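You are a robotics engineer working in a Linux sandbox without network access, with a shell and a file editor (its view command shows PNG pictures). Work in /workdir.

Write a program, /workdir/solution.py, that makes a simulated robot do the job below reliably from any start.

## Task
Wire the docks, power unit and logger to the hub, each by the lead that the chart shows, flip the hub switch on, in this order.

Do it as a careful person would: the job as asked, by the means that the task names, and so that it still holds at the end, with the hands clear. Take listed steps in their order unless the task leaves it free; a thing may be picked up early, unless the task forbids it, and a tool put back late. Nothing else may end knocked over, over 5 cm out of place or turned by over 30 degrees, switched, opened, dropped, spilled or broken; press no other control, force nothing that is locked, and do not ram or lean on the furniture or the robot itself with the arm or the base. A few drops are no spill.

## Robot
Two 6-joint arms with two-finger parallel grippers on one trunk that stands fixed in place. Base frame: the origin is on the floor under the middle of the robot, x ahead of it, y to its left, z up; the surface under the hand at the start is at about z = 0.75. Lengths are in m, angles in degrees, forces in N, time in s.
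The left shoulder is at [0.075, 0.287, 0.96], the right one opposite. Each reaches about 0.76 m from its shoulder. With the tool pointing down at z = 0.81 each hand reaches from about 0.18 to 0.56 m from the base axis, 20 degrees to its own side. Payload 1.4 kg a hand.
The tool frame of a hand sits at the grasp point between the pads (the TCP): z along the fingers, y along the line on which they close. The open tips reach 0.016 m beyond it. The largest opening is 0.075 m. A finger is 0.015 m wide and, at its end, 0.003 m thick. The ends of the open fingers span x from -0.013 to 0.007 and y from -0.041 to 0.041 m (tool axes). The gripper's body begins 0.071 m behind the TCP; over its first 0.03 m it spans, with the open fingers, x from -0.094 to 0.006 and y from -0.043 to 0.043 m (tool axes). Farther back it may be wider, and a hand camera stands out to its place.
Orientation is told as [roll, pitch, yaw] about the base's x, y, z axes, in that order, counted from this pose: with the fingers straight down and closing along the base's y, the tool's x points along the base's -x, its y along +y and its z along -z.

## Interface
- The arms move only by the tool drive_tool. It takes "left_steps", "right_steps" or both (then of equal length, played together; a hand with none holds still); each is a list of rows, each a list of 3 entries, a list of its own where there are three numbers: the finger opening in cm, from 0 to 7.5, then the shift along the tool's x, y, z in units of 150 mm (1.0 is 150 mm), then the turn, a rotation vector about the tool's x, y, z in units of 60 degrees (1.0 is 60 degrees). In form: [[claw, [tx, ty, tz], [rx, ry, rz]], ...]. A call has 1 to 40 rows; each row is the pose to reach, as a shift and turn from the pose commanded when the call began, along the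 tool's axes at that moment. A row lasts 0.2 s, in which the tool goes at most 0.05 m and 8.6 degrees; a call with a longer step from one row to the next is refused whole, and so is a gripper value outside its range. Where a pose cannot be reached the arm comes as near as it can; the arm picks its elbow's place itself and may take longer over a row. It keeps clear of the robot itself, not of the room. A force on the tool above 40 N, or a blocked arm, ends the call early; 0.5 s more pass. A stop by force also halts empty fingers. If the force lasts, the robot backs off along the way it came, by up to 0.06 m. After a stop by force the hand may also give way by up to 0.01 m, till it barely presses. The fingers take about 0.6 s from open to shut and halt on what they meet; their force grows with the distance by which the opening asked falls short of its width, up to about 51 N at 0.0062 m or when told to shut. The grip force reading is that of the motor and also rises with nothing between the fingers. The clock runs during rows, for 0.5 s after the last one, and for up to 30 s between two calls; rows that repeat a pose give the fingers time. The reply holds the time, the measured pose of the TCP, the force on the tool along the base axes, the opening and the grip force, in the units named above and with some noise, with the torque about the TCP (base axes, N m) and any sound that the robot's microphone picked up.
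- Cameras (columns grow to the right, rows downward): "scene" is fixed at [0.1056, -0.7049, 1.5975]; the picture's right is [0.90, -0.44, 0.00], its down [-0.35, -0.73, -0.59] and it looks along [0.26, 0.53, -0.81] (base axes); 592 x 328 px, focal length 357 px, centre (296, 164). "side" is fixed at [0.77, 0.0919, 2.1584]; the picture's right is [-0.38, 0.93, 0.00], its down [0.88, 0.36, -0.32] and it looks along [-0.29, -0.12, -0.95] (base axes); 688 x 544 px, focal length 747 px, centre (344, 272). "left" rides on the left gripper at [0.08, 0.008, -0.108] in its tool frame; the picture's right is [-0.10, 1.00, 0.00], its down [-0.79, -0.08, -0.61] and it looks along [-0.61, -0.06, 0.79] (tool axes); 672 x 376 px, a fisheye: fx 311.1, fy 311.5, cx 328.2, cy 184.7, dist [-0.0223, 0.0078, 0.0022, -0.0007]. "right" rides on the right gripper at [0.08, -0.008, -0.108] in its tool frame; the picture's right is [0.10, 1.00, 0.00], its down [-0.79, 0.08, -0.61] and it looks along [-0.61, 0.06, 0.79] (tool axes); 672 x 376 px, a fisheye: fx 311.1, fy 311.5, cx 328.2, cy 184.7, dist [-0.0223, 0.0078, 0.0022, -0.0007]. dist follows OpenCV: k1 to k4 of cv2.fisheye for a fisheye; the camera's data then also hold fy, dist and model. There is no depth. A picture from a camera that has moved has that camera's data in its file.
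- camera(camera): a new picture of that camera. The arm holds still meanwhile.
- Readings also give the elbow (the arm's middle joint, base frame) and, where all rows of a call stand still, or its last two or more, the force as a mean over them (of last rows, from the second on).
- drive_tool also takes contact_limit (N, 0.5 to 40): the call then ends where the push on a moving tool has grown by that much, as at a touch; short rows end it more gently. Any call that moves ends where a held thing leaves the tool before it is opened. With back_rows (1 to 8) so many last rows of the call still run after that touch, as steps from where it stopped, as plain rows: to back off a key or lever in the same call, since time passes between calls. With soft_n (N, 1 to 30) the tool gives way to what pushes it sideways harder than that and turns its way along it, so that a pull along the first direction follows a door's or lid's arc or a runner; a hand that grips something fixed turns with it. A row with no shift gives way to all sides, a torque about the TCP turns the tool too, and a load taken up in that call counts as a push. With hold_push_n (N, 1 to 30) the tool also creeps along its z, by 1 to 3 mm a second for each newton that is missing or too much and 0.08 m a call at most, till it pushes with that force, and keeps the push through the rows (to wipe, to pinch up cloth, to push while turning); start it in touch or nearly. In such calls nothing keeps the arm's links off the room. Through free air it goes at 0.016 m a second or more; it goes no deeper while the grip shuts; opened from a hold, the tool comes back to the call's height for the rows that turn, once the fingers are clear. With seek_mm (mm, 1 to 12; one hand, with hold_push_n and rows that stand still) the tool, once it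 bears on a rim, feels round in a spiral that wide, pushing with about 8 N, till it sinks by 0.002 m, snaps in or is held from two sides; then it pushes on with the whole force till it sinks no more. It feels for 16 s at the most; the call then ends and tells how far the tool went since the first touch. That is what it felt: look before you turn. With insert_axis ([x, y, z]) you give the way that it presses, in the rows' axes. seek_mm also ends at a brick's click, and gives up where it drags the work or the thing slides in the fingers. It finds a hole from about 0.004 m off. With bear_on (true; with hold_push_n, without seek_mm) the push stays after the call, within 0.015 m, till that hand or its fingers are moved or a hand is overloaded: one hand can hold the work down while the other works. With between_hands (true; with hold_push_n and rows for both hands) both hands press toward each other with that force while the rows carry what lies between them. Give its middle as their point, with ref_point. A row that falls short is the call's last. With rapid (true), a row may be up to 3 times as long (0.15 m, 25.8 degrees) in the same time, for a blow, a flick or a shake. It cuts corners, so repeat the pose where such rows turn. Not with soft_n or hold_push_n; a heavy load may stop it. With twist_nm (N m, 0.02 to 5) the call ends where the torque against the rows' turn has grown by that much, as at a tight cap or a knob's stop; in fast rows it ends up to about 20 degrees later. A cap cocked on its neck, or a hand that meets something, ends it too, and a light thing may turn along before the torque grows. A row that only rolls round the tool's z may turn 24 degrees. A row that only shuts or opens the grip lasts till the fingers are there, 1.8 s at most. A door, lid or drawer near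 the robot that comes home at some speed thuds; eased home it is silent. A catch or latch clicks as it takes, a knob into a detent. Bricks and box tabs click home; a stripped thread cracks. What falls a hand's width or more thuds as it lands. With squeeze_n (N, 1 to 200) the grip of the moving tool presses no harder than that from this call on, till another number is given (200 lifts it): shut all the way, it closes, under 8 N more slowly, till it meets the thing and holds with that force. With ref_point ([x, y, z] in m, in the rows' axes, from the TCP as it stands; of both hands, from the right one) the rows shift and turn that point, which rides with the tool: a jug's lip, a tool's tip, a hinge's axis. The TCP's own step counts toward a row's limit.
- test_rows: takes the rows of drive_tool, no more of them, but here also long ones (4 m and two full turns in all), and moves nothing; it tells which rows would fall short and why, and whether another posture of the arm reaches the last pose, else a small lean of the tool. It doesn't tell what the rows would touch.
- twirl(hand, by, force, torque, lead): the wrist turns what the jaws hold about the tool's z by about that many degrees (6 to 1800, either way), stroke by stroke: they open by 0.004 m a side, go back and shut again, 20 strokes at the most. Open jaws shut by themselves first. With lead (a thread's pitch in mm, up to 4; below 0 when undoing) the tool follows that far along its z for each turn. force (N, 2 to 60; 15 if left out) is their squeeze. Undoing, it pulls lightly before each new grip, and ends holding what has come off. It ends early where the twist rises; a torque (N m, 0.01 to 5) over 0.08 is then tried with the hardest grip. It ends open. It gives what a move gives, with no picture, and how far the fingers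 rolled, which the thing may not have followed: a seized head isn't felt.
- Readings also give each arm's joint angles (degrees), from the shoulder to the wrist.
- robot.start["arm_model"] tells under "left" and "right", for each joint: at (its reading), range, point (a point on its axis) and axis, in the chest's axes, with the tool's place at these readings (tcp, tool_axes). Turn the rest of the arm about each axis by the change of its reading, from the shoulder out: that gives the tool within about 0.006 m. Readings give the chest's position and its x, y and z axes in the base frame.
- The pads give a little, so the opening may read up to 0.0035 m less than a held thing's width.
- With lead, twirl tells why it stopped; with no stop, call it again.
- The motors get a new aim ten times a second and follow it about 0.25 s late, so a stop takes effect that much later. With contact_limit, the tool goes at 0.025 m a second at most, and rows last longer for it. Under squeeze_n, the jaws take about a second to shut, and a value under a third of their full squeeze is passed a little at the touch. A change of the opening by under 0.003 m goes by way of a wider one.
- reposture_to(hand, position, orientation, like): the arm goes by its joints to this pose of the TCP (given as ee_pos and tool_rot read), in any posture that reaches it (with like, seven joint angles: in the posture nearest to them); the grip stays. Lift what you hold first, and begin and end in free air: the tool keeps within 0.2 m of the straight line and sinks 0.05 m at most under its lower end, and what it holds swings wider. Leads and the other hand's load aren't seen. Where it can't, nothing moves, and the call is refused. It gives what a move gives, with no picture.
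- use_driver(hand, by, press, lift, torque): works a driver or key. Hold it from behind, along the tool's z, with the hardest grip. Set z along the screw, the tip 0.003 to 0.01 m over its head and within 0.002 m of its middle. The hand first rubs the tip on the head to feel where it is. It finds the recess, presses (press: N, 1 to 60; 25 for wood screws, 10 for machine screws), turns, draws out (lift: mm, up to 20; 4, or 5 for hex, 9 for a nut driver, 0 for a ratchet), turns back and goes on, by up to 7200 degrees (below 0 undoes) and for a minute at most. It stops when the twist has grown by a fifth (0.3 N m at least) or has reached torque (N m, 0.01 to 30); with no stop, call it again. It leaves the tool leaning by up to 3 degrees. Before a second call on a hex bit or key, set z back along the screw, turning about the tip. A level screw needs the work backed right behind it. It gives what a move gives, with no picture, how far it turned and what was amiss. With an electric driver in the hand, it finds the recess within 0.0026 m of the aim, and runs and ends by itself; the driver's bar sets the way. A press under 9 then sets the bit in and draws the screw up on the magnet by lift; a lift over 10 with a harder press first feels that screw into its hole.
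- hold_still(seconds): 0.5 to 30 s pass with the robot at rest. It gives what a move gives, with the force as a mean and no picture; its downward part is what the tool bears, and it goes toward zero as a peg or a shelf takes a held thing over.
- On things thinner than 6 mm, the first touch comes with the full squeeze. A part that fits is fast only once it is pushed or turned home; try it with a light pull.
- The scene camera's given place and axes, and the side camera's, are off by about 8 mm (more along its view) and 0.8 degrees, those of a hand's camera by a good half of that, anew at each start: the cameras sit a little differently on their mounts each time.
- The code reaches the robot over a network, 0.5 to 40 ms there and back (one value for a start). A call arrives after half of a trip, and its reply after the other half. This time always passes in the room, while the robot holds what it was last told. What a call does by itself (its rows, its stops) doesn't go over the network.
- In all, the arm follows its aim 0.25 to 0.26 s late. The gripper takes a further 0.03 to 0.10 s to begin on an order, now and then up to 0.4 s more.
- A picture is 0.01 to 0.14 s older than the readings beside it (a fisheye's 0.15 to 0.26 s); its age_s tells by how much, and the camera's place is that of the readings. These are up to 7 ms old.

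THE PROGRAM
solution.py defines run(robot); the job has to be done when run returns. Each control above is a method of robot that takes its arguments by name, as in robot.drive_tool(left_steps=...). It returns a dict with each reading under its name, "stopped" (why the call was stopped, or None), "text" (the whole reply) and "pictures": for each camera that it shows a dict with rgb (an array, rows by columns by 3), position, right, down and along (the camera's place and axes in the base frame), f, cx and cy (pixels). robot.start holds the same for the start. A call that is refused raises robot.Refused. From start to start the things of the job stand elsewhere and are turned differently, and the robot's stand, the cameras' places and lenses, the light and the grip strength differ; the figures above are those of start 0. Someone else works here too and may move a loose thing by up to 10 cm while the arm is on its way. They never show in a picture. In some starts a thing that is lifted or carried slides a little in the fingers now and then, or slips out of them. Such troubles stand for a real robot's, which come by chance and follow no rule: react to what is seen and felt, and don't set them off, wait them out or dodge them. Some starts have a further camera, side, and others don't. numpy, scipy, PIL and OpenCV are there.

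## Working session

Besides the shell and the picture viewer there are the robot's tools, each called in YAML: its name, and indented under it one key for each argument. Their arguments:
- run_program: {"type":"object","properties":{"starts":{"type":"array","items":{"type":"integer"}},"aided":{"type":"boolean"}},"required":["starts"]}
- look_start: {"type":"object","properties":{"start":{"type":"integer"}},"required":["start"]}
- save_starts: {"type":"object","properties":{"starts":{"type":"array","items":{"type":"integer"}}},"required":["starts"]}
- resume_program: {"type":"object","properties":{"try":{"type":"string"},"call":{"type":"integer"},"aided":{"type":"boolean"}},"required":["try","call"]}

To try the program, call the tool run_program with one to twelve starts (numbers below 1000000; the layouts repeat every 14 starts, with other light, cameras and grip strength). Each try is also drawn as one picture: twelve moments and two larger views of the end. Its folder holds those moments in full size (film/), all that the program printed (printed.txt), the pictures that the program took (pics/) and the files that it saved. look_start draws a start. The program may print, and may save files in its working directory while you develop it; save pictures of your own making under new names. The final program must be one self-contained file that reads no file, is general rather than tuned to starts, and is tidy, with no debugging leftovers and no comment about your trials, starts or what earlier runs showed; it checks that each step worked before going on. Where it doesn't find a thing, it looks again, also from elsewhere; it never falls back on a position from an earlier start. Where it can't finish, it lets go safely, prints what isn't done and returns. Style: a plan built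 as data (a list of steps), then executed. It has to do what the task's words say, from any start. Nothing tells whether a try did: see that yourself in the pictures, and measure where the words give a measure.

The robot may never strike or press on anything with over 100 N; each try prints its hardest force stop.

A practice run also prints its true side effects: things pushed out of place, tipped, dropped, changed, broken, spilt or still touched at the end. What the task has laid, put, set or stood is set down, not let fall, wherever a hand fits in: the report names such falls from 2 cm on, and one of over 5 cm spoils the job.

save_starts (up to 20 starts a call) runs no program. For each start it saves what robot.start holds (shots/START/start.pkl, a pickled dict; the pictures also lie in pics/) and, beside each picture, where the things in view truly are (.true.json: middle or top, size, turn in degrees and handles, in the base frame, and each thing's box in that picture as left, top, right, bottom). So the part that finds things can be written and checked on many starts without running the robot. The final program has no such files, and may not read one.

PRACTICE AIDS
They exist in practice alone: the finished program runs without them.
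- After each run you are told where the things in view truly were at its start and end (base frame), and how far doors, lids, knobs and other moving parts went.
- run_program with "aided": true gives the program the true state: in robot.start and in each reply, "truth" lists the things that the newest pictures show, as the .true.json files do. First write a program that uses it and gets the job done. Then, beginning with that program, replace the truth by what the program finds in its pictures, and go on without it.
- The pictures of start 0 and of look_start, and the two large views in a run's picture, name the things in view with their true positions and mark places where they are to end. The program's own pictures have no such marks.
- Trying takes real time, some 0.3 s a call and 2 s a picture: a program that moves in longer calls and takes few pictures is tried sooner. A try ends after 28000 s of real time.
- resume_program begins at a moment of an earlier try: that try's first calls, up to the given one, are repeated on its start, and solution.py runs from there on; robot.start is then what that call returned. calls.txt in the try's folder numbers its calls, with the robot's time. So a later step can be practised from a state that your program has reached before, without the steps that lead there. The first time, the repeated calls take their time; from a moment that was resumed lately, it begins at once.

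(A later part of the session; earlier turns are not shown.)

```bash
cd /workdir; cat src/e_arm.py
```

```text
# ---------------------------------------------------------------- the arms

JOINT_LOW = np.array([-148, -88, 2, -88, 20, -118.0])
JOINT_HIGH = np.array([173, 118, 175, 88, 160, 118.0])
STIFFNESS = np.array([80, 80, 80, 11, 10, 10.0])
SHOULDER = {hand: np.array([0.06, 0.3 * SIDE[hand], 0.96]) for hand in HANDS}
UPPER_ARM, FOREARM, WRIST = 0.264, np.array([0.245, 0, 0.06]), 0.074
WRIST_TO_TCP = np.array([0.044, 0, 0.1663])
LINK_MASS = np.array([1.5, 1.0, 0.47, 0.4, 0.75])
LENS = np.array([0.08, 0, -0.108])
PAD = np.array([-0.002, 0, 0.008])
GAZE = np.array([-0.37, 0, 0.93])
FINGERTIP = np.array([0.0056, 0.0016, 0.0124])
TRUNK = np.array([[-0.2, -0.41, 0.795, 0.147, 0.41, 0.845], [-0.04, -0.04, 0, 0.04, 0.04, 2],
                  [0, 0.26, 0.8, 0.1, 0.34, 1], [0, -0.34, 0.8, 0.1, -0.26, 1]])
OPEN = 0.075


def chain(hand, q):
    """The joints' points and axes, and the tool's pose, at the joint angles q."""
    s, q = SIDE[hand], np.moveaxis(q, -1, 0)
    frame, points, axes = Pose(np.broadcast_to(SHOULDER[hand], q.shape[1:] + (3,))), [], []
    for axis, angle, link in ((-s * Z, q[0], 0.02 * X), (Y, q[1], UPPER_ARM * Z), (Y, q[2] - 90, FOREARM),
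                              (Y, q[3], WRIST * X), (s * Z, q[4] - 90, 0 * X), (-s * X, q[5], 0 * X)):
        points.append(frame.p)
        axes.append(frame.R @ axis)
        turn = frame.R @ about(axis, angle)
        frame = Pose(frame.p + turn @ link, turn)
    turn = frame.R @ np.column_stack([-Z, Y, X])
    return np.stack(points, -2), np.stack(axes, -2), Pose(frame.p + turn @ WRIST_TO_TCP, turn)


def joints_for(hand, tool):
    """The joint angles for a tool pose, and the length by which the arm could reach farther."""
    s = SIDE[hand]
    x, y, z = np.moveaxis(tool @ -WRIST_TO_TCP - SHOULDER[hand], -1, 0)
    heading = np.arctan2(y, x)
    R = spin(-heading[..., None] * Z) @ tool.R
    swing, pitch = np.arcsin(np.clip(R[..., 1, 2], -1, 1)), np.arctan2(-R[..., 2, 2], R[..., 0, 2])
    out, up = np.hypot(x, y) - 0.02 - WRIST * np.cos(pitch), z + WRIST * np.sin(pitch)
    a, b, span = UPPER_ARM, norm(FOREARM), np.hypot(out, up)
    elbow = np.arccos(np.clip((span ** 2 - a * a - b * b) / (2 * a * b), -1, 1))
    upper = np.arctan2(up, out) + np.arctan2(b * np.sin(elbow), a + b * np.cos(elbow))
    fore = upper - elbow - np.arctan2(FOREARM[2], FOREARM[0])
    rolled = spin(-swing[..., None] * Z) @ spin(-pitch[..., None] * Y) @ R
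    roll = np.arctan2(rolled[..., 1, 0], -rolled[..., 2, 0])
    q = np.stack([-s * heading, np.pi / 2 - upper, upper - fore, pitch + fore, np.pi / 2 + s * swing, -s * roll], -1)
    return np.degrees(q), a + b - span


def gravity_torques(points, axes, tool):
    centres = np.stack([points[..., 1:3, :].mean(-2), points[..., 2:4, :].mean(-2), points[..., 4, :],
                        points[..., 4, :], tool @ [-0.04, 0, -0.11]], -2)
    moments = np.cross(centres[..., None, :, :] - points[..., None, :], -9.81 * Z) * LINK_MASS[:, None]
    return (np.triu(np.ones((6, 5)), -1) * dot(moments, axes[..., None, :])).sum(-1)


class Calibration:
    """Where a hand truly is on the bench, learned from what its camera sees of the devices.

    The terms: the camera's shift and turn on its mount, each joint's offset, each joint's sag
    for a newton metre, and the shift and turn of the arm's foot.
    """

    SPREAD = np.array([0.004, 0.004, 0.007] + [0.007] * 3 + [0.03] * 6 + [1e-6, 0.001, 0.002, 0.006, 0.006, 1e-6]
                      + [0.07, 0.07, 0.004] + [0.003, 0.003, 0.015])
    SLACK = np.diag([0.0004 ** 2] * 3 + [0.0015 ** 2] * 3)

    def __init__(self, hand, mount):
        self.hand, self.mount = hand, mount
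        self.terms = np.zeros(len(self.SPREAD))
        self.covariance = np.diag(self.SPREAD ** 2)
        self.sightings, self.tips = [], (np.zeros((0, len(self.terms))), np.zeros(0))

    def foot(self):
        """The base frame as this arm has it, on the bench."""
        root, turn = SHOULDER[self.hand], spin(self.terms[21:])
        return Pose(root - turn @ root + self.terms[18:21] - WORK_AREA, turn)

    def lens(self):
        """The camera's pose in the tool's frame."""
        return self.mount @ Pose(self.terms[:3], spin(self.terms[3:6]))

    def misreading(self, q):
        return np.degrees(self.terms[6:12] + self.terms[12:18] * gravity_torques(*chain(self.hand, q)))

    def tool(self, q):
        """The true pose at the joint readings q."""
        return self.foot() @ chain(self.hand, q + self.misreading(q))[2]

    def joints(self, tool):
        """The joint readings at a true pose."""
        q = joints_for(self.hand, self.foot().inv() @ tool)[0]
        return q - self.misreading(q)

    def room(self, tool):
        """Degrees left to the nearest limit of a joint, or of the reach."""
        q, spare = joints_for(self.hand, self.foot().inv() @ tool)
        q = q - np.degrees(self.terms[6:12])
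        return np.minimum(np.minimum(q - JOINT_LOW, JOINT_HIGH - q).min(-1), 700 * spare)

    def camera(self, q):
        """The camera's true pose, and how it changes with the terms."""
        points, axes, tool = chain(self.hand, q)
        torques = gravity_torques(points, axes, tool)[..., None, :]
        camera, foot = self.tool(q) @ self.lens(), self.foot()
        points, axes = foot @ points, axes @ foot.R.T
        levers = camera.p[..., None, :] - points
        slope = np.zeros(q.shape + self.terms.shape)
        slope[..., :3, :3] = slope[..., 3:, 3:6] = camera.R
        slope[..., 6:12] = np.concatenate([np.cross(axes, levers), axes], -1).swapaxes(-1, -2)
        slope[..., 12:18] = slope[..., 6:12] * torques
        slope[..., 18:] = np.eye(6)
        slope[..., :3, 21:] = np.cross(np.eye(3), levers[..., :1, :]).swapaxes(-1, -2)
        return camera, slope

    def learn(self, q, camera, information):
        doubt = np.linalg.inv(0.5 * information + np.eye(6)) + self.SLACK
        self.sightings.append((q, camera, np.linalg.inv(doubt)))
        self.solve()

    def learn_tips(self, pictures, gap):
        """Ties the camera to the fingertips, which stay dark in all its pictures while the rest changes."""
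        light, picture = np.exp(np.max([picture.log.mean(-1) for picture in pictures], 0)), pictures[0]
        tips = (FINGERTIP + gap / 2 * Y) * [[1, 1, 1], [1, -1, 1]]
        expected, found = picture.project(tips, self.lens()), []
        for x, y in np.rint(expected).astype(int) - 14:
            patch = cv2.resize(light[y:y + 29, x:x + 29], None, fx=4, fy=4, interpolation=cv2.INTER_CUBIC)
            dark = patch < (np.percentile(patch, 5) + np.percentile(patch[:40], 30)) / 2
            labels = cv2.connectedComponents(dark.astype(np.uint8))[1]
            rows, columns = np.nonzero(labels == np.bincount(labels[dark]).argmax())
            found.append(np.array([columns[rows < rows.min() + 8].mean(), rows.min()]) / 4 + [x, y] - 0.375)
        miss = (found - expected).ravel()
        print('tips', miss.round(1))  #D
        if np.abs(miss).max() < 10 and np.abs(miss[:2] - miss[2:]).max() < 4:
            moved = (self.lens() @ Pose().nudged(1e-5 * np.eye(6))).inv() @ tips
            slope = np.zeros((4, len(self.terms)))
            slope[:, :6] = (picture.project(moved, Pose()) - expected).reshape(6, 4).T / 1e-5
            self.tips = slope / 0.8, (miss + slope @ self.terms) / 0.8
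            self.solve()

    def solve(self):
        tip_slope, tip_places = self.tips
        prior = np.diag(self.SPREAD ** -2.0) + tip_slope.T @ tip_slope
        postures, cameras, weights = zip(*self.sightings)
        postures, cameras, weights = np.array(postures), Pose.join(cameras), np.array(weights)
        for _ in range(3):
            model, slope = self.camera(postures)
            miss = model.minus(cameras)
            surprise = np.einsum("ni,nij,nj->n", miss, weights, miss) * (len(postures) > 4)
            weighted = slope.swapaxes(1, 2) @ weights / (1 + surprise / 30)[:, None, None]
            self.covariance = np.linalg.inv((weighted @ slope).sum(0) + prior)
            pull = np.einsum("nij,nj->i", weighted, miss) + prior @ self.terms - tip_places @ tip_slope
            self.terms = self.terms - self.covariance @ pull


class Hand:
    """A hand's shape in its tool frame at one opening: fingers, body, motor and camera."""

    END = ((0.007, 0.016, 0.003), (-0.007, 0.016, 0.003), (-0.013, 0.013, 0.003))
    SEEN_END = ((0.002, 0.0155, 0.002), (-0.006, 0.0155, 0.002))
    KINK = ((0.006, -0.01, 0.006), (-0.028, -0.01, 0.005))
    ROOT = ((0.007, -0.058, 0.028), (-0.07, -0.058, 0.02))

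    def __init__(self, gap):
        def fingers(profile, spacing):
            return [Solid([[x, s * (gap / 2 + y), z] for x, z, thick in profile for y in (0, thick)], spacing)
                    for s in (1, -1)]

        camera = np.vstack([box_corners(LENS - [0.008, 0.018, 0.026], LENS + [0.02, 0.018, 0.006]),
                            box_corners((-0.012, -0.004, -0.124), (-0.01, 0.004, -0.114))])
        rest = fingers(self.KINK + self.ROOT, 0.025) + [
            Solid(box_corners((-0.097, -0.046, -0.1), (0.008, 0.046, -0.058)), 0.035),
            Solid(box_corners((-0.075, -0.032, -0.2), (-0.012, 0.032, -0.1)), 0.05), Solid(camera, 0.04)]
        self.solids = fingers(self.END + self.KINK, 0.007) + rest
        self.seen = fingers(self.SEEN_END + self.KINK, 0.01) + rest
        self.points = np.concatenate([solid.points for solid in self.solids])
        self.sides = np.repeat([1, -1, 1, -1, 0, 0, 0], [len(solid.points) for solid in self.solids])[:, None]
        self.balls = np.array([[x, s * y, z, radius] for s in (1, -1) for x, y, z, radius in (
            (-0.004, gap / 2 + 0.002, 0.004, 0.013), (-0.015, gap / 2 + 0.004, -0.022, 0.021),
            (-0.028, gap / 2 + 0.008, -0.048, 0.028), (-0.018, 0.022, -0.08, 0.033), (-0.072, 0.022, -0.08, 0.033))]
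            + [[-0.044, 0, -0.125, 0.04], [-0.044, 0, -0.17, 0.042], [0.03, 0, -0.12, 0.02], [0.085, 0, -0.117, 0.028]])

    def distance(self, points):
        return np.min([solid.distance(points) for solid in self.solids], 0)


@lru_cache(None)
def hand_of_millimetres(gap):
    return Hand(gap / 1000)


def hand_shape(gap):
    return hand_of_millimetres(round(1000 * gap))


class Arm:
    """One arm. Poses are true ones on the bench; aim is the commanded pose as the robot reads it."""

    WRIST_BALLS = [11, 14, 15, 16, 17, 18]

    def __init__(self, rig, hand):
        self.rig, self.hand = rig, hand
        self.aim, self.opening = self.read, min(self.gap, OPEN)
        self.load, self.sag = None, np.zeros(6)
        self.model = Calibration(hand, self.read.inv() @ Picture(rig.robot.start["pictures"][hand]).given)

    def reading(self, name):
        return self.rig.readings[f"{self.hand}_{name}"]

    @property
    def read(self):
        turn = Rotation.from_euler("xyz", self.reading("tool_rot"), degrees=True).as_matrix()
        return Pose(self.reading("ee_pos"), turn @ DOWN)

    @property
    def gap(self):
        return self.reading("finger_gap")

    @property
    def q(self):
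        return joints_for(self.hand, self.read)[0]

    @property
    def aim_q(self):
        return joints_for(self.hand, self.aim)[0]

    @property
    def pose(self):
        return self.model.tool(self.q)

    @property
    def other(self):
        return self.rig.arms[OTHER[self.hand]]

    def rows(self, reads):
        steps = self.aim.inv() @ reads
        return {self.hand + "_steps": [[100 * self.opening, list(p / 0.15), list(turn / 60)]
                                       for p, turn in zip(steps.p, np.degrees(rotvec(steps.R)))]}

    def drive(self, postures, step=0.04, **options):
        """Goes through these joint postures, each in one row or more; returns what the robot said."""
        rows, last = [], self.aim_q
        for q in postures:
            path = chain(self.hand, np.linspace(last, q, 9))[2]
            change = path[1:].minus(path[:-1])
            count = int(8 * max(norm(change[:, :3]).max() / step, np.degrees(norm(change[:, 3:]).max()) / 8)) + 1
            rows += list(np.linspace(last, q, count + 1)[1:])
            last = q
        said = ""
        for first in range(0, len(rows), 40):
            reads = chain(self.hand, np.array(rows[first:first + 40]))[2]
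            reply = self.rig.call("drive_tool", **self.rows(reads), **options)
            said += reply["text"]
            if reply["stopped"] or "out of reach" in reply["text"]:
                self.aim = self.read
                note('SHORT', extra(reply))  #D
                raise Trouble(f"the {self.hand} arm did not get there: {reply['stopped'] or 'out of reach'}")
            self.aim = reads[-1]
        return said

    def balls(self, q):
        """Balls that cover the hand and the arm: their middles and radii."""
        joints, _, tool = chain(self.hand, q + np.degrees(self.model.terms[6:12]))
        hand = hand_shape(max(self.opening, 0.012)).balls
        links = [joints[..., a, :] + share * (joints[..., a + 1, :] - joints[..., a, :])
                 for a, share in ((3, 0), (2, 0.75), (2, 0.5), (2, 0.25), (2, 0), (1, 0.5), (1, 0))]
        middles = np.concatenate([tool @ hand[:, :3], np.stack(links, -2)], -2)
        return self.model.foot() @ middles, np.concatenate([hand[:, 3], np.full(len(links), 0.045)])

    def crowding(self, q):
        """A cost for nearing the robot's trunk and the standing leads."""
        middles, radii = self.balls(q)
        trunk = (box_distance(self.model.foot().inv() @ middles, TRUNK) - radii)[..., :-3].min(-1)
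        snag = np.maximum(0.01 + radii - ball_distance(middles, self.rig.cords, 0), 0).max(-1)
        return 5 * (np.maximum(0.025 - trunk, 0) / 0.025) ** 3 + 60 * snag

    def risk(self, q, alone=False):
        """A cost for nearing anything; over 10 is a touch."""
        middles, radii = self.balls(q)
        gaps = np.minimum(middles[..., 2], box_distance(middles, self.rig.boxes))
        if not alone:
            gaps = np.minimum(gaps, ball_distance(middles, *self.other.balls(self.other.q)))
        return 10 * (np.maximum(0.03 - (gaps - radii).min(-1), 0) / 0.03) ** 3 + self.crowding(q)

    def travel(self, tool):
        """Goes to a pose through free air, by the best of many ways."""
        start, goal, count = self.aim_q, self.model.joints(tool), 100
        shares = (RANDOM.uniform(0, 0.5, (count, 2)) + [0, 0.5])[..., None]
        detour = RANDOM.normal([-0.02, 0, 0.05], 0.05, (count, 1, 3)) + RANDOM.normal(0, 0.025, (count, 2, 3))
        vias = self.model.tool(start + shares * (goal - start))
        vias = vias.shifted(detour * np.linspace(0, 1.5, count)[:, None, None])
        ways = np.concatenate([np.tile(start, (count, 1, 1)), self.model.joints(vias), np.tile(goal, (count, 1, 1))], 1)
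        path = np.linspace(ways[:, :-1], ways[:, 1:], 7, axis=2).reshape(count, -1, 6)
        risks, tools = self.risk(path), self.model.tool(path)
        if self.load:
            risks = risks + self.load.strain(tools @ self.load.pose)
        lengths = norm(np.diff(tools.p, axis=1)) + 0.002 * np.abs(np.diff(path, axis=1)).max(-1)
        worst = risks.max(1) - risks[0, [0, -1]].max()
        costs = (lengths * (3 + 10 * risks[:, 1:])).sum(1) + worst + 99 * (self.model.room(vias).min(1) < 1)
        best = costs.argmin()
        note(self.hand, 'travel', mm(tool.p), best, round(costs[best], 1), risks[best, [0, -1]].round(1), round(risks[best].max(), 1))  #D
        if worst[best] > 1 and risks[best].max() > 10:
            raise Trouble(f"the {self.hand} arm has no free way")
        self.drive([*ways[best, 1:], *self.shaken(goal)[3:]], 0.03 if self.load else 0.04)
        self.sag = np.zeros(6)

    def viewpoint(self, target, distance, liking, alone):
        """The free pose with the target in plain view that is best by liking, which judges many such poses."""
        turns = tool_axes(RANDOM.uniform(-150, 150, 2500), RANDOM.uniform(-40, 70, 2500))
        tools = Pose(target - turns @ (LENS + distance * GAZE), turns)
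        tools = tools[self.model.room(tools) > 4]
        q, eyes = self.model.joints(tools), tools @ LENS
        other = self.other.pose.inv()
        blocked = hidden(np.tile(target, (len(q), 1)), eyes) + (not alone) * np.any(
            [solid.hit(other @ target, unit(eyes - target) @ other.R.T) < distance
             for solid in hand_shape(self.other.gap).seen], 0)
        costs = self.risk(q, alone) + 5 * blocked + 0.005 * np.abs(q - self.aim_q).max(-1) - liking(tools)
        return (costs.min(), tools[costs.argmin()]) if len(q) else (np.inf, None)

    @staticmethod
    def shaken(q, shake=1.0):
        """Postures that die away round q, so that the joints' friction lets them come to rest there."""
        return [q + shake * size * np.array([1, 1, 1, 2, 2, 2]) for size in (0.5, -0.4, 0.3, -0.2, 0.1, 0)]

    def line(self, end, spacing=0.015):
        start = self.model.tool(self.aim_q)
        change = end.minus(start)
        shares = np.linspace(0, 1, int(norm(change[:3]) / spacing) + 2)[1:, None]
        return list(self.model.joints(start.nudged(shares * change)))

    def slide(self, tool, step=0.02):
        """Goes straight to a pose."""
        return self.drive(self.line(tool, step), 1.1 * step)

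    def settle(self, tool, within=0.001, shake=1.0, point=PAD, tries=4):
        """Brings a point of the tool to rest as at this pose, making up for the joints' sag and friction."""
        goal, errors = self.model.joints(tool), []
        for k in range(tries):
            q = goal + self.sag
            self.drive(self.line(self.model.tool(q)) + self.shaken(q, shake), 0.02)
            errors.append(mm(self.pose @ point - tool @ point))  #D
            if norm(self.pose @ point - tool @ point) < within:
                break
            self.sag = np.clip(self.sag + 0.7 * (goal - self.q), -2.5, 2.5)
        note(self.hand, 'settle', *errors, self.sag.round(2))  #D

    def pressing(self, tool, point, force):
        """The postures to command so that a point of the tool presses with this force."""
        q = self.model.joints(tool)
        points, axes, _ = chain(self.hand, q)
        foot = self.model.foot()
        levers = (tool @ point)[..., None, :] - foot @ points
        return q + np.degrees(np.cross(axes @ foot.R.T, levers) @ force / STIFFNESS)

    def can_reach(self, tools):
        """Asks the robot whether the arm gets through these poses."""
        way = np.vstack([np.linspace(self.aim_q, self.model.joints(tools[0]), 4)[1:-1], self.model.joints(tools)])
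        reply = self.rig.call("test_rows", **self.rows(chain(self.hand, way)[2]))
        return "no clear posture" not in reply["text"]

    def rest(self):
        """Goes out of the way, to its own side."""
        tool = self.model.foot() @ Pose([0.3, 0.46 * SIDE[self.hand], 0.97], tool_axes(10 * SIDE[self.hand], 5))
        if norm(self.pose.p - tool.p) > 0.03:
            self.travel(tool)

    def grip(self, opening):
        self.opening = opening
        self.drive([self.aim_q] * 2)
        return self.gap

    def look(self):
        """A picture from the hand's camera, placed on the bench as well as the devices allow."""
        picture = Picture(self.rig.call("camera", camera=self.hand)["pictures"][self.hand])
        q = joints_for(self.hand, picture.given @ self.model.mount.inv())[0]
        guess, slope = self.model.camera(q)
        picture.pose = guess
        for solid in hand_shape(self.gap).seen[:5]:
            picture.cover(solid, self.model.tool(q), ["black"], 0.001)
        for solid in hand_shape(self.other.gap).seen:
            picture.cover(solid, self.other.pose, ["black"], 0.001)
        doubt = slope @ self.model.covariance @ slope.T + 4 * self.model.SLACK
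        stage = min((len(self.model.sightings) + 2) // 3, 2)
        starts = guess.nudged(RANDOM.multivariate_normal(np.zeros(6), doubt, 30) * (np.arange(30) > 0)[:, None])
        if stage == 0:
            match_bench(picture, doubt)
            starts = Pose().nudged(RANDOM.normal(size=(60, 6)) * ([0.002] * 3 + [0.025] * 2 + [0.005])) @ picture.pose
        fits = []
        for picture.pose in starts[:2] if stage == 2 else starts:
            fits.append((*fit_camera(picture, guess, doubt, [10, 7, 5, 4, 3, 2, 2][stage:]), picture.pose))
        agree, share, information, picture.pose = max(fits, key=lambda fit: fit[0])
        picture.quality = agree, round(share, 2)  #D
        picture.guess = guess  #D
        if agree >= (60, 50, 25)[stage] and share > (0.72, 0.62, 0.5)[stage]:
            pull = np.linalg.solve(doubt, picture.pose.minus(guess))
            alone = picture.pose.nudged(np.linalg.solve(information + np.linalg.inv(20 * doubt), pull))
            self.model.learn(q, alone, information)
        else:
            picture.pose = guess
        picture.tool = picture.pose @ self.model.lens().inv()
        for box, colours in zip(self.rig.boxes, self.rig.paints):
            picture.cover(box_solid(*box), Pose(), colours, 0.001)
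        return picture


class Rig:
    """The robot with its newest readings."""

    def __init__(self, robot):
        self.robot, self.readings = robot, dict(robot.start)
        self.arms = {hand: Arm(self, hand) for hand in HANDS}
        self.boxes, self.paints, self.cords = FIXTURES, FIXTURE_PAINT, np.array([[0, 0, -1.0]])

    def call(self, name, **arguments):
        try:
            reply = getattr(self.robot, name)(**arguments)
        except self.robot.Refused as refusal:
            raise Trouble(f"{name} was refused: {refusal}")
        self.readings.update(reply)
        return reply
```

```bash
cd /workdir; cat src/f_plan.py src/dbg.py dev/xc.py dev/x1.py dev/lib.py dev/v10.py
```

```text
# ---------------------------------------------------------------- choosing grips
# A plug lies flat but goes in upright, and a hand cannot lean that far at the table. So it is
# mostly passed from hand to hand: one holds the front of its body, the other the rear.
# A grip is the tool's pose in the plug's frame.

SLANTS = np.repeat([35, 45, 58, 72, 90, 108, 123, -52, -70, -90, -115], 4)
TURNS = about(Z, np.tile([0, 90, 180, 270], len(SLANTS) // 4)) @ about(Y, -SLANTS)
STATIONS = np.arange(-0.031, 0.004, 0.002)
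PAD_OUTLINE = ConvexHull([corner[:2] for corner in Hand.END + Hand.KINK]).equations
STAND_OFF = 0.06
PLAY = 0.013
HANDOVER_COST = 2.0


def grip_gap(plug, grips):
    return np.where(np.abs(grips.y[..., 0]) > 0.75, *plug.size)


def contact(plug, grips):
    """Points on the two sides that face the pads, in the tool's frame, and which of them the pads cover."""
    across, along = np.meshgrid(np.linspace(-0.42, 0.42, 6), np.linspace(-BODY + 0.0005, -0.0005, 25))
    sides = [np.stack([s + 0 * across, across], -1) for s in (0.5, -0.5)]
    wide, thin = (np.concatenate([np.dstack([side[..., ::order] * plug.size, along]).reshape(-1, 3) for side in sides])
                  for order in (1, -1))
    points = grips.inv() @ np.where((np.abs(grips.y[..., 0]) > 0.75)[..., None, None], wide, thin)
    return points, (points[..., ::2] @ PAD_OUTLINE[:, :2].T + PAD_OUTLINE[:, 2]).max(-1) < 0


def weakness(plug, grips):
    """A cost for the pads covering little of the plug, and for bending its lead."""
    covered = contact(plug, grips)[1]
    share = covered.reshape(covered.shape[:-1] + (2, -1)).mean(-1).min(-1)
    area = share * BODY * np.sqrt(0.009 * (plug.size.sum() - grip_gap(plug, grips)))
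    slant = degrees_between(grips.z, Z)
    return np.where(area > 35e-6, (70e-6 / (area + 1e-9)) ** 2 + (np.maximum(60 - slant, 0) / 30) ** 2, np.inf)


def hand_points(tools, gaps):
    shape = hand_shape(0)
    return tools @ (shape.points + shape.sides * Y * np.asarray(gaps)[..., None, None] / 2)


def clearance(tools, gaps, boxes):
    """The hand's distance from the table and the devices, less what its turn may be off by."""
    points, lever = hand_points(tools, gaps), norm(hand_shape(0).points - PAD)
    above = np.where(lever > 0.04, points[..., 2], 1)
    return (np.minimum(above, box_distance(points, boxes[boxes[:, 5] > 0.01])) - 0.04 * lever).min(-1)


def hands_apart(plug, one, two):
    """The least distance between two hands on one plug, while either comes or goes; two holds many grips."""
    least = np.inf
    for still, moving in ((one, two), (two, one)):
        shut, other = (float(np.ravel(grip_gap(plug, grip))[0]) - 0.001 for grip in (still, moving))
        for gap, back in ((other, 0), (other + PLAY, 0), (other + PLAY, 0.015), (other + PLAY, 0.04)):
            between = still.inv() @ moving.backed(back)
            for place, a, b in ((between, shut, gap), (between.inv(), gap, shut)):
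                points = place @ hand_shape(b).points
                least = np.minimum(least, (hand_shape(a).distance(points) - 0.05 * norm(points - PAD)).min(-1))
    return least


def cramp(room):
    return np.where(room > 3, (8 / np.maximum(room, 3)) ** 2, np.inf)


class Load:
    """A plug to be put into a socket. anchor is where its lead's other end is fast, pose where it is in a hand."""

    def __init__(self, rig, colour, plug, socket, anchor):
        self.rig, self.colour, self.plug, self.socket, self.anchor = rig, colour, plug, socket, anchor
        self.seats = Pose(SOCKETS[socket], about(Z, np.arange(0, 360, 15 if plug.round else 180)) @ DOWN)
        self.pose, self.views = None, []

    def strain(self, poses):
        """A cost for the plug nearing anything, and for its lead getting taut."""
        middles = poses @ MIDDLE
        near = 0.04 - np.minimum(middles[..., 2], box_distance(middles, self.rig.boxes))
        cost = 10 * (np.maximum(near, 0) / 0.025) ** 3
        if self.anchor is not None:
            span = norm(poses @ (CORD_END - 0.025 * Z) - self.anchor - 0.025 * Z) + 0.05
            cost = cost + 10 * (np.maximum(span - CORD + 0.04, 0) / 0.04) ** 2
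        return cost


class Planner:
    """Finds the cheapest chain of grips from where a plug is to its socket."""

    def __init__(self, rig):
        self.rig, self.blocks = rig, {}
        self.places = Pose(RANDOM.uniform([-0.2, -0.15, 0.09], [-0.05, 0.22, 0.22], (5000, 3)),
                           Rotation.random(5000, random_state=RANDOM).as_matrix())
        self.grips = Pose(STATIONS[:, None] * Z - (TURNS @ PAD)[:, None], TURNS[:, None])
        self.reach = {hand: np.array([self.hold_cost(arm, self.places @ grip) for grip in self.grips[:, len(STATIONS) // 2]])
                      for hand, arm in rig.arms.items()}

    @staticmethod
    def hold_cost(arm, tools):
        """The cost of a hand being at these poses, and of backing away from them."""
        cost = cramp(np.minimum(arm.model.room(tools), arm.model.room(tools.backed(STAND_OFF))))
        fine = np.isfinite(cost)
        for back in (0, STAND_OFF):
            cost[fine] += 0.5 * arm.risk(arm.model.joints(tools[fine].backed(back)), alone=True)
        return cost

    def picks(self, arm, load, pose, pictures):
        """Ways to pick the plug up: cost, row and column of the grip, tool pose and opening."""
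        plug, count = load.plug, 12000
        rows, columns = RANDOM.choice(np.flatnonzero(np.abs(SLANTS) > 50), count), RANDOM.integers(len(STATIONS), size=count)
        level = Pose.from_axes(pose.p, np.cross(Z, pose.z) * np.sign(np.cross(Z, pose.z) @ pose.x + 1e-9), pose.z)
        pose = level if plug.round else pose
        roll = np.degrees(np.arctan2(level.x @ pose.y, level.x @ pose.x))
        rough = RANDOM.random((2, count)) < 0.4
        rolls = ((roll + 45) % 90 - 45) * RANDOM.random(count) ** 0.3 + rough[0] * RANDOM.normal(0, 14, count)
        skews = rough[1] * RANDOM.normal(0, 25, count)
        tools = pose.turned(about(Z, skews) @ about(pose.z, rolls), MIDDLE) @ self.grips[rows, columns]
        costs = (rolls / (40 if plug.round else 16)) ** 2 + (skews / 18) ** 2 + cramp(arm.model.room(tools))
        keep = np.flatnonzero(np.isfinite(costs) & (tools.z[:, 2] < -0.4) & (np.abs(tools.y[:, 2]) < 0.6))[:2500]
        rows, columns, costs, tools = rows[keep], columns[keep], costs[keep], tools[keep]
        points, covered = contact(plug, pose.inv() @ tools)
        plays = RANDOM.choice([0.007, 0.01, 0.015], len(keep))
        openings = 2 * (np.abs(points[..., 1]) * covered).max(1) + plays
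        tools = self.above_table(tools, openings)
        costs = costs + (0.015 - plays) / 0.008 + weakness(plug, pose.inv() @ tools) + self.hold_cost_near(arm, tools, openings)
        landing = np.array([[x, s, 0.013] for x in (-0.012, -0.003, 0.006) for s in (-0.5, -0.38, 0.38, 0.5)])
        spots = tools @ (landing * np.stack([1 + 0 * plays, openings + 0.005, 1 + 0 * plays], -1)[:, None])
        others = [[picture.sample(picture.project(spots), picture.likeness(colour)) for picture in pictures]
                  for colour in DOCK_Y if colour != load.colour]
        return costs + np.min(others, 1).max(0).sum(-1), rows, columns, tools, openings

    @staticmethod
    def above_table(tools, openings):
        tips = tools @ (np.array([[x, s, z] for x, z, _ in Hand.END + Hand.KINK for s in (0.5, -0.5)])
                        * np.stack(np.broadcast_arrays(1, np.asarray(openings) + 0.004, 1), -1)[..., None, :])
        return tools.shifted(np.maximum(-tips[..., 2].min(-1), 0)[..., None] * Z)

    def hold_cost_near(self, arm, tools, gaps):
        """As hold_cost, for a hand that works close to the table or the devices."""
        cost = cramp(np.minimum(arm.model.room(tools), arm.model.room(tools.backed(STAND_OFF))))
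        fine = np.isfinite(cost)
        tools, gaps = tools[fine], np.broadcast_to(gaps, cost.shape)[fine]
        room = np.minimum(clearance(tools, gaps, self.rig.boxes), clearance(tools.backed(0.02), gaps, self.rig.boxes))
        cost[fine] += (np.where(room > -0.001, (np.maximum(0.005 - room, 0) / 0.003) ** 2, np.inf)
                       + arm.crowding(arm.model.joints(tools)) + 0.3 * arm.risk(arm.model.joints(tools.backed(STAND_OFF)), alone=True))
        return cost

    def seatings(self, arm, load, grips, weak):
        """For each grip: the cost of putting the plug in with it, and the best way round for the plug."""
        costs = np.full((len(load.seats),) + weak.shape, np.inf)
        slants = np.degrees(np.arctan2(grips.x[..., 2], grips.z[..., 2]))
        usable = np.isfinite(weak) & (slants > 22) & (slants < 68)
        for k, seat in enumerate(load.seats):
            tools = seat @ grips[usable]
            costs[k][usable] = (self.hold_cost_near(arm, tools, grip_gap(load.plug, grips[usable]) + 0.009)
                                + cramp(arm.model.room(tools.shifted(0.04 * Z))) + ((slants[usable] - 42) / 20) ** 2)
        return costs.min(0), costs.argmin(0)

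    def block(self, plug, grips, one, two):
        """The cost of nearness between the hands, for all stations of two rows of grips."""
        key = plug.name, one, two
        if key not in self.blocks or len(TURNS) in key:
            count = len(STATIONS)
            shifts = np.arange(1 - count, count)
            apart, far = np.zeros(len(shifts)), np.abs(shifts) > 3
            apart[far] = hands_apart(plug, grips[one, 0], grips[two, 0].shifted(0.002 * shifts[far, None] * Z))
            costs = np.where(apart > 0.0005, (np.maximum(0.004 - apart, 0) / 0.002) ** 2, np.inf)
            self.blocks[key] = costs[np.arange(count) - np.arange(count)[:, None] + count - 1]
        return self.blocks[key]

    def meeting(self, giver, load, grips, rough, detour):
        """The best pose of the plug for passing it between these two grips, and its cost."""
        twists = RANDOM.normal(size=(8, 30, 6)) * ([0.02] * 3 + [0.15] * 3)
        places = Pose.join([self.places[np.argsort(rough)[:30]].nudged(twists * np.linspace(0, 1, 8)[:, None, None])])
        costs, balls = detour(places), []
        for arm, grip in zip((giver, giver.other), grips):
            costs = costs + self.hold_cost(arm, places @ grip)
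            balls.append([arm.balls(arm.model.joints(places @ grip.backed(back))) for back in (0, STAND_OFF)])
        for one, two in ((0, 0), (0, 1), (1, 0)):
            for (middles, radii), others in ((balls[0][one], balls[1][two]), (balls[1][two], balls[0][one])):
                gap = (ball_distance(middles[:, Arm.WRIST_BALLS], *others) - radii[Arm.WRIST_BALLS]).min(-1)
                costs = costs + 3 * (np.maximum(0.035 - gap, 0) / 0.03) ** 3
        return costs.min(), places[costs.argmin()]

    def plan(self, load, pose, holder=None, pictures=()):
        """The next move for a plug at this pose, lying or held: a dict with the arm and what it needs."""
        plug, arms, middle = load.plug, self.rig.arms, len(STATIONS) // 2
        held = load.pose.inv() if holder else self.grips[0, middle]
        extra = held.shifted((STATIONS - STATIONS[middle])[:, None] * Z)
        grips = Pose(np.concatenate([self.grips.p, extra.p[None]]), np.concatenate([self.grips.R, extra.R[None]]))
        weak = weakness(plug, grips)
        weak[-1] = np.where((np.arange(len(STATIONS)) == middle) & bool(holder), min(weak[-1, middle], 4), np.inf)
        if holder:
            starts = {holder.hand: (weak[-1, [middle]], [-1], [middle])}
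        else:
            starts = {hand: self.picks(arm, load, pose, pictures) for hand, arm in arms.items()}

        def detour(places):
            turns = places.angle_to(pose) + np.min([places.angle_to(seat) for seat in load.seats], 0)
            return load.strain(places) + (turns / 200) ** 2 + 4 * norm(places.p - pose.p) + 2 * norm(places.p - load.seats.p[0])

        reach = {hand: np.vstack([self.reach[hand], self.hold_cost(arm, self.places @ held)]) for hand, arm in arms.items()}
        detours = detour(self.places)
        meets = {"left": np.array([(row + detours + reach["right"]).min(1) for row in reach["left"]])}
        meets["right"] = meets["left"].T
        covered = contact(plug, grips)[1].reshape(weak.shape + (2, 25, 6)).any((2, 4))
        rear, front = covered.argmax(-1), 24 - covered[..., ::-1].argmax(-1)
        ahead = rear[:, :, None, None] > front
        near = np.where(ahead | ahead.transpose(2, 3, 0, 1), np.float32(0), np.float32(np.inf))
        seatings = {hand: self.seatings(arm, load, grips, weak) for hand, arm in arms.items()}
        checked = {}
        for _ in range(150):
            to_go = [{hand: seatings[hand][0] for hand in HANDS}]
            for _ in range(2):
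                to_go.append({hand: ((near + (to_go[-1][OTHER[hand]] + weak).astype(np.float32)).min(3)
                                     + meets[hand][:, None]).min(2) + HANDOVER_COST for hand in HANDS})
            totals = {(passes, hand): start[0] + to_go[passes][hand][start[1], start[2]]
                      for passes in range(3) for hand, start in starts.items() if len(start[0])}
            if not totals or min(total.min() for total in totals.values()) > 40:
                break
            passes, first = min(totals, key=lambda key: totals[key].min())
            choice, fresh, chain = totals[passes, first].argmin(), False, []
            hand, row, column = first, starts[first][1][choice] % len(weak), starts[first][2][choice]
            for left in range(passes - 1, -1, -1):
                onward = to_go[left][OTHER[hand]] + weak + meets[hand][row][:, None]
                after = np.unravel_index((near[row, column] + onward).argmin(), weak.shape)
                key = (row, after[0])[::SIDE[hand]]
                if key not in checked:
                    fresh, block = True, self.block(plug, grips, row, after[0])
                    near[row, :, after[0]], near[after[0], :, row] = block, block.T
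                    meets["left"][key], checked[key] = self.meeting(
                        arms[hand], load, (grips[row, column], grips[after]),
                        detours + reach[hand][row] + reach[OTHER[hand]][after[0]], detour)
                chain.append({"place": checked[key], "grips": grips[after[0]], "onward": onward[after[0]]})
                chain[-1]['say'] = (hand, (np.r_[SLANTS, 0][row], row % 4, mm(STATIONS[column])), (SLANTS[after[0]], after[0] % 4, mm(STATIONS[after[1]])), near[row, column][after].round(1), meets[hand][row, after[0]].round(1), weak[after].round(1))  #D
                hand, (row, column) = OTHER[hand], after
            if not fresh:
                move = {"arm": arms[first], "passes": chain, "seat": load.seats[seatings[hand][1][row, column]]}
                if not holder:
                    move.update(tool=starts[first][3][choice], opening=starts[first][4][choice])
                note('plan', first, passes, round(totals[passes, first].min(), 1), 'start', round(starts[first][0][choice], 1), 'seat', round(seatings[hand][0][row, column], 1), len(checked), *[str(c['say']).replace('np.float64', '').replace('np.int64', '').replace('np.float32', '') for c in chain])  #D
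                return move
        raise Trouble(f"no way was found to bring the {load.colour} plug to its socket")


# ---- development aids
import pickle, os, time
np.set_printoptions(precision=4,suppress=True,linewidth=170)
LOG=[]
_call=Rig.call
def _logged(self,name,**a):
    r=_call(self,name,**a); self.ncalls=getattr(self,'ncalls',0)+1
    LOG.append((name,a,{k:v for k,v in r.items()})); return r
Rig.call=_logged
def extra(r): return ' | '.join(l for l in r['text'].split('\n') if not l.startswith(('left_','right_','chest','clock')) and 'joints allow' not in l)
def rig_state(rig):
    return {h:(a.model.terms,a.model.covariance,[(q,c.p,c.R,w) for q,c,w in a.model.sightings],a.model.mount.p,a.model.mount.R,a.aim.p,a.aim.R,a.opening,getattr(a.model,'tips',None)) for h,a in rig.arms.items()}
def save_state(rig,name): pickle.dump(rig_state(rig),open(name,'wb'))
def load_state(rig,name):
    d=pickle.load(open(name,'rb')) if isinstance(name,str) else name
    for h,(t,c,s,mp,mR,ap,aR,op,tips) in d.items():
        rig.arms[h].aim=Pose(ap,aR); rig.arms[h].opening=op
        m=rig.arms[h].model=Calibration(h,Pose(mp,mR)); m.terms,m.covariance,m.tips=t,c,tips
        m.sightings=[(q,Pose(cp,cR),w) for q,cp,cR,w in s]
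def mm(v): return np.round(np.asarray(v)*1000,1)
def tw(v): return f'{mm(v[:3])}mm {np.round(np.degrees(v[3:]),2)}deg'


T0=time.time()
def note(*a):
    with open('notes.txt','a') as f: print(f'[{len(LOG)} {time.time()-T0:.0f}s]',*a,file=f)
def go(a,T):
    q=a.model.joints(T); a.drive([q]+a.shaken(q)[3:])
def park(a): go(a,Pose([-0.2,SIDE[a.hand]*0.36,0.24],tool_axes(0,0)))
def begin(robot,run):
    import glob
    rig=Rig(robot); load_state(rig,glob.glob(f'/workdir/runs/{run:03d}_*/state.pkl')[0]); return rig
def shot(rig,*cams):
    return [rig.call('camera',camera=c) for c in cams]
def finish(rig):
    rig.call('hold_still',seconds=0.5); save_state(rig,'state.pkl'); pickle.dump(LOG,open('log.pkl','wb')); print('calls',rig.ncalls)
def st(a): return f"{mm(a.pose.p)} F{np.array(a.reading('force'))} gap {a.gap} grip {a.reading('grasp_force')}"
def viewpt(target,R,distance): return Pose(np.array(target)-R@(LENS+distance*np.array([-0.37,0,0.93])),R)
def guarded(f):
    def run(robot):
        try: f(robot)
        finally:
            pickle.dump(LOG,open('log.pkl','wb'))
            if LOG: note('last:',extra(LOG[-1][2]))
    return run
def steep(tools): return 3*(tools.R@GAZE)[:,2]*-1+np.abs(tools.y[:,1])
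def run(robot):
    t0=time.time()
    rig=Rig(robot)
    for h in HANDS: park(rig.arms[h])
    pics={}
    for h in HANDS:
        a=rig.arms[h]; s=SIDE[h]; P=[]
        for x,y,z,yaw,lean in[(-.09,.06,.18,0,12),(-.04,.12,.13,-20,10),(-.05,.1,.1,0,30),(-.03,.05,.09,-40,35),(0,.1,.1,-70,25),(-.02,.05,.1,20,35),(-.12,.05,.12,-10,15)]:
            T=Pose([x,s*y,z],tool_axes(s*yaw,lean)); room=a.model.room(T)
            if room<3: note('skip',h,x,y,z,room); continue
            go(a,T); p=a.look(); P.append(p); note(h,round(room),p.quality,tw(p.pose.minus(p.guess)))
        m=a.model; note(mm(m.terms[:3]),np.degrees(m.terms[3:18]).round(2),mm(m.terms[18:21]))
        S=[]
        for y in (0.02,0.2,0.38):
            c,T=a.viewpoint(np.array([-0.16,s*y,0]),0.35,steep)
            a.travel(T); p=a.look(); S.append(p); note('survey',c,p.quality,tw(p.pose.minus(p.guess)))
        m.learn_tips(P+S,a.gap); note(mm(m.terms[:3]),np.degrees(m.terms[3:18]).round(2),mm(m.terms[18:21]))
        for col,plug in {'left':(('red',USB_A),('black',BARREL)),'right':(('blue',USB_C),('white',USB_B))}[h]:
            f=search_plugs(plug,col,S,lambda p:(p[...,0]<0.1)&(p[...,0]>-0.3)&(abs(p[...,1])<0.6))
            note(col,[(round(s),mm(p@MIDDLE).tolist()) for s,p in f])
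            for sc,pose in f[:2]:
                seen=[]
                for k in range(2):
                    def liking(t):
                        d=t.R@GAZE
                        return -2*d[:,2]-np.maximum(d[:,1],0)+sum(np.minimum(degrees_between(d,e),45)/15 for e in seen)
                    c,T=a.viewpoint(pose@MIDDLE,0.19,liking)
                    if T is None: continue
                    seen.append(T.R@GAZE); a.travel(T); p=a.look(); note('close',c,p.quality,tw(p.pose.minus(p.guess)))
        a.travel(Pose([-0.2,s*0.36,0.24],tool_axes(0,0)))
    finish(rig); print('time',time.time()-t0)
import glob,sys,pickle
_src=''.join(open(f).read() for f in sorted(glob.glob('/workdir/src/[a-z]_*.py')))+open('/workdir/src/dbg.py').read()
exec(compile(_src,'/workdir/dev/_all.py','exec')); open('/workdir/dev/_all.py','w').write(_src)
def rundir(n,s='*'): return glob.glob(f'/workdir/runs/{n:03d}_start{s}')[0]
def runlog(n,s='*'): return pickle.load(open(rundir(n,s)+'/log.pkl','rb'))
class Fake:
    Refused=KeyError
    def __init__(s,start): s.start=pickle.load(open(f'/workdir/shots/{start}/start.pkl','rb')) if isinstance(start,int) else start
    def camera(s,camera): return s.next
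def draw_edges(p,sc=1):
    im=cv2.resize(p.rgb[...,::-1].copy(),None,fx=sc,fy=sc,interpolation=cv2.INTER_CUBIC); m=cv2.resize(p.depth,im.shape[1::-1],interpolation=0)<5; im[m]=im[m]*0.8+[30,0,30]
    pts,runs,n,w=visible_edges(p)
    for r in runs: cv2.polylines(im,[np.rint(((r+.5)*sc-.5)*8).astype(np.int32)],False,(0,255,255),1,cv2.LINE_AA,3)
    return im
def sheet(ims,cols,name):
    H=max(i.shape[0] for i in ims); W=max(i.shape[1] for i in ims)
    ims=[cv2.copyMakeBorder(i,0,H-i.shape[0],0,W-i.shape[1],0) for i in ims]
    while len(ims)%cols: ims.append(np.zeros_like(ims[0]))
    cv2.imwrite('/workdir/view/'+name+'.png',np.vstack([np.hstack(ims[k:k+cols]) for k in range(0,len(ims),cols)]))
def draw_plug(im,pic,plug,pose,sc=1,off=(0,0),col=(0,255,255),origin=Pose()):
    cam=origin.inv()@pic.pose; eye=pose.inv()@cam.p
    for (a,b,n1,n2),cr in zip(plug.edges,plug.crease):
        f1,f2=(eye-a)@n1>0,(eye-a)@n2>0
        if f1!=f2 or (f1 and cr):
            px=(pic.project(pose@np.array([a,b]),cam)-off+.5)*sc-.5
            cv2.line(im,*[tuple(np.rint(p*8).astype(int).tolist()) for p in px],col,1,cv2.LINE_AA,3)
def crop_plug(pic,plug,pose,half=45,sc=3,origin=Pose(),raw=False):
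    c=np.rint(pic.project(pose@MIDDLE,origin.inv()@pic.pose)).astype(int).clip(-50,750); off=c-half
    im=cv2.warpAffine(pic.rgb[...,::-1],np.float32([[sc,0,(-off[0]+.5)*sc-.5],[0,sc,(-off[1]+.5)*sc-.5]]),(2*half*sc,)*2,flags=cv2.INTER_CUBIC)
    if not raw: draw_plug(im,pic,plug,pose,sc,off,origin=origin)
    return im
def replay(n,s,state=None):
    R=Fake(s); rig=Rig(R); out=[]
    if state: load_state(rig,state)
    for name,a,r in runlog(n,s):
        if name=='camera' and a['camera'] in HANDS:
            R.next=r; p=rig.arms[a['camera']].look(); p.hand=a['camera']; p.truth=r.get('truth'); out.append(p)
        else: rig.readings.update(r)
    return rig,out
def desc(P): return f'{mm(P@MIDDLE)} yaw {np.degrees(np.arctan2(-P.z[0],P.z[1])):.1f} dip {-np.degrees(np.arcsin(P.z[2])):.1f} roll {np.degrees(np.arcsin(P.x[2])):.1f}'
note=print
from lib import *
import cProfile,pstats
rig,pics=replay(20,3); save_state(rig,'state3.pkl')
for a in rig.arms.values(): a.opening=0.025
t=time.time(); pl=Planner(rig); print('init',time.time()-t,[np.isfinite(r).mean() for r in pl.reach.values()])
def flat(m,yaw,dip=0): u=about(Z,yaw)@about(X,-dip)@Y; return Pose.from_axes(np.array(m)/1000+0.0125*u,np.cross(u,Z),u)
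pr=cProfile.Profile(); pr.enable()
for col,plug,sock,anc,pose in (('yellow',USB_A,'2',None,flat((-254,-20,4.3),1)),('red',USB_A,'1',None,flat((-121,47,4.3),-175)),('green',USB_A,'3',None,flat((-148,120,4.3),-164)),('yellow',USB_C,'yellow dock','2',flat((-160,-150,12),140,28)),('blue',USB_C,'blue dock','4',flat((-120,-250,12),160,28)),('black',BARREL,'POWER',None,flat((-186,66,5.3),-174)),('white',USB_B,'DATA',None,flat((-57,-60,6),-5))):
    load=Load(rig,col,plug,sock,None if anc is None else SOCKETS[anc]+0.035*Z); t=time.time()
    try: m=pl.plan(load,pose,pictures=pics[7:9]); print(col,round(time.time()-t,1),mm(m['tool'].p),m['tool'].z.round(2),mm(m['opening']),[(mm(c['place'].p),c['place'].z.round(1)) for c in m['passes']])
    except Trouble as e: print(e,time.time()-t)
pr.disable(); pstats.Stats(pr).sort_stats('cumtime').print_stats(14)
```

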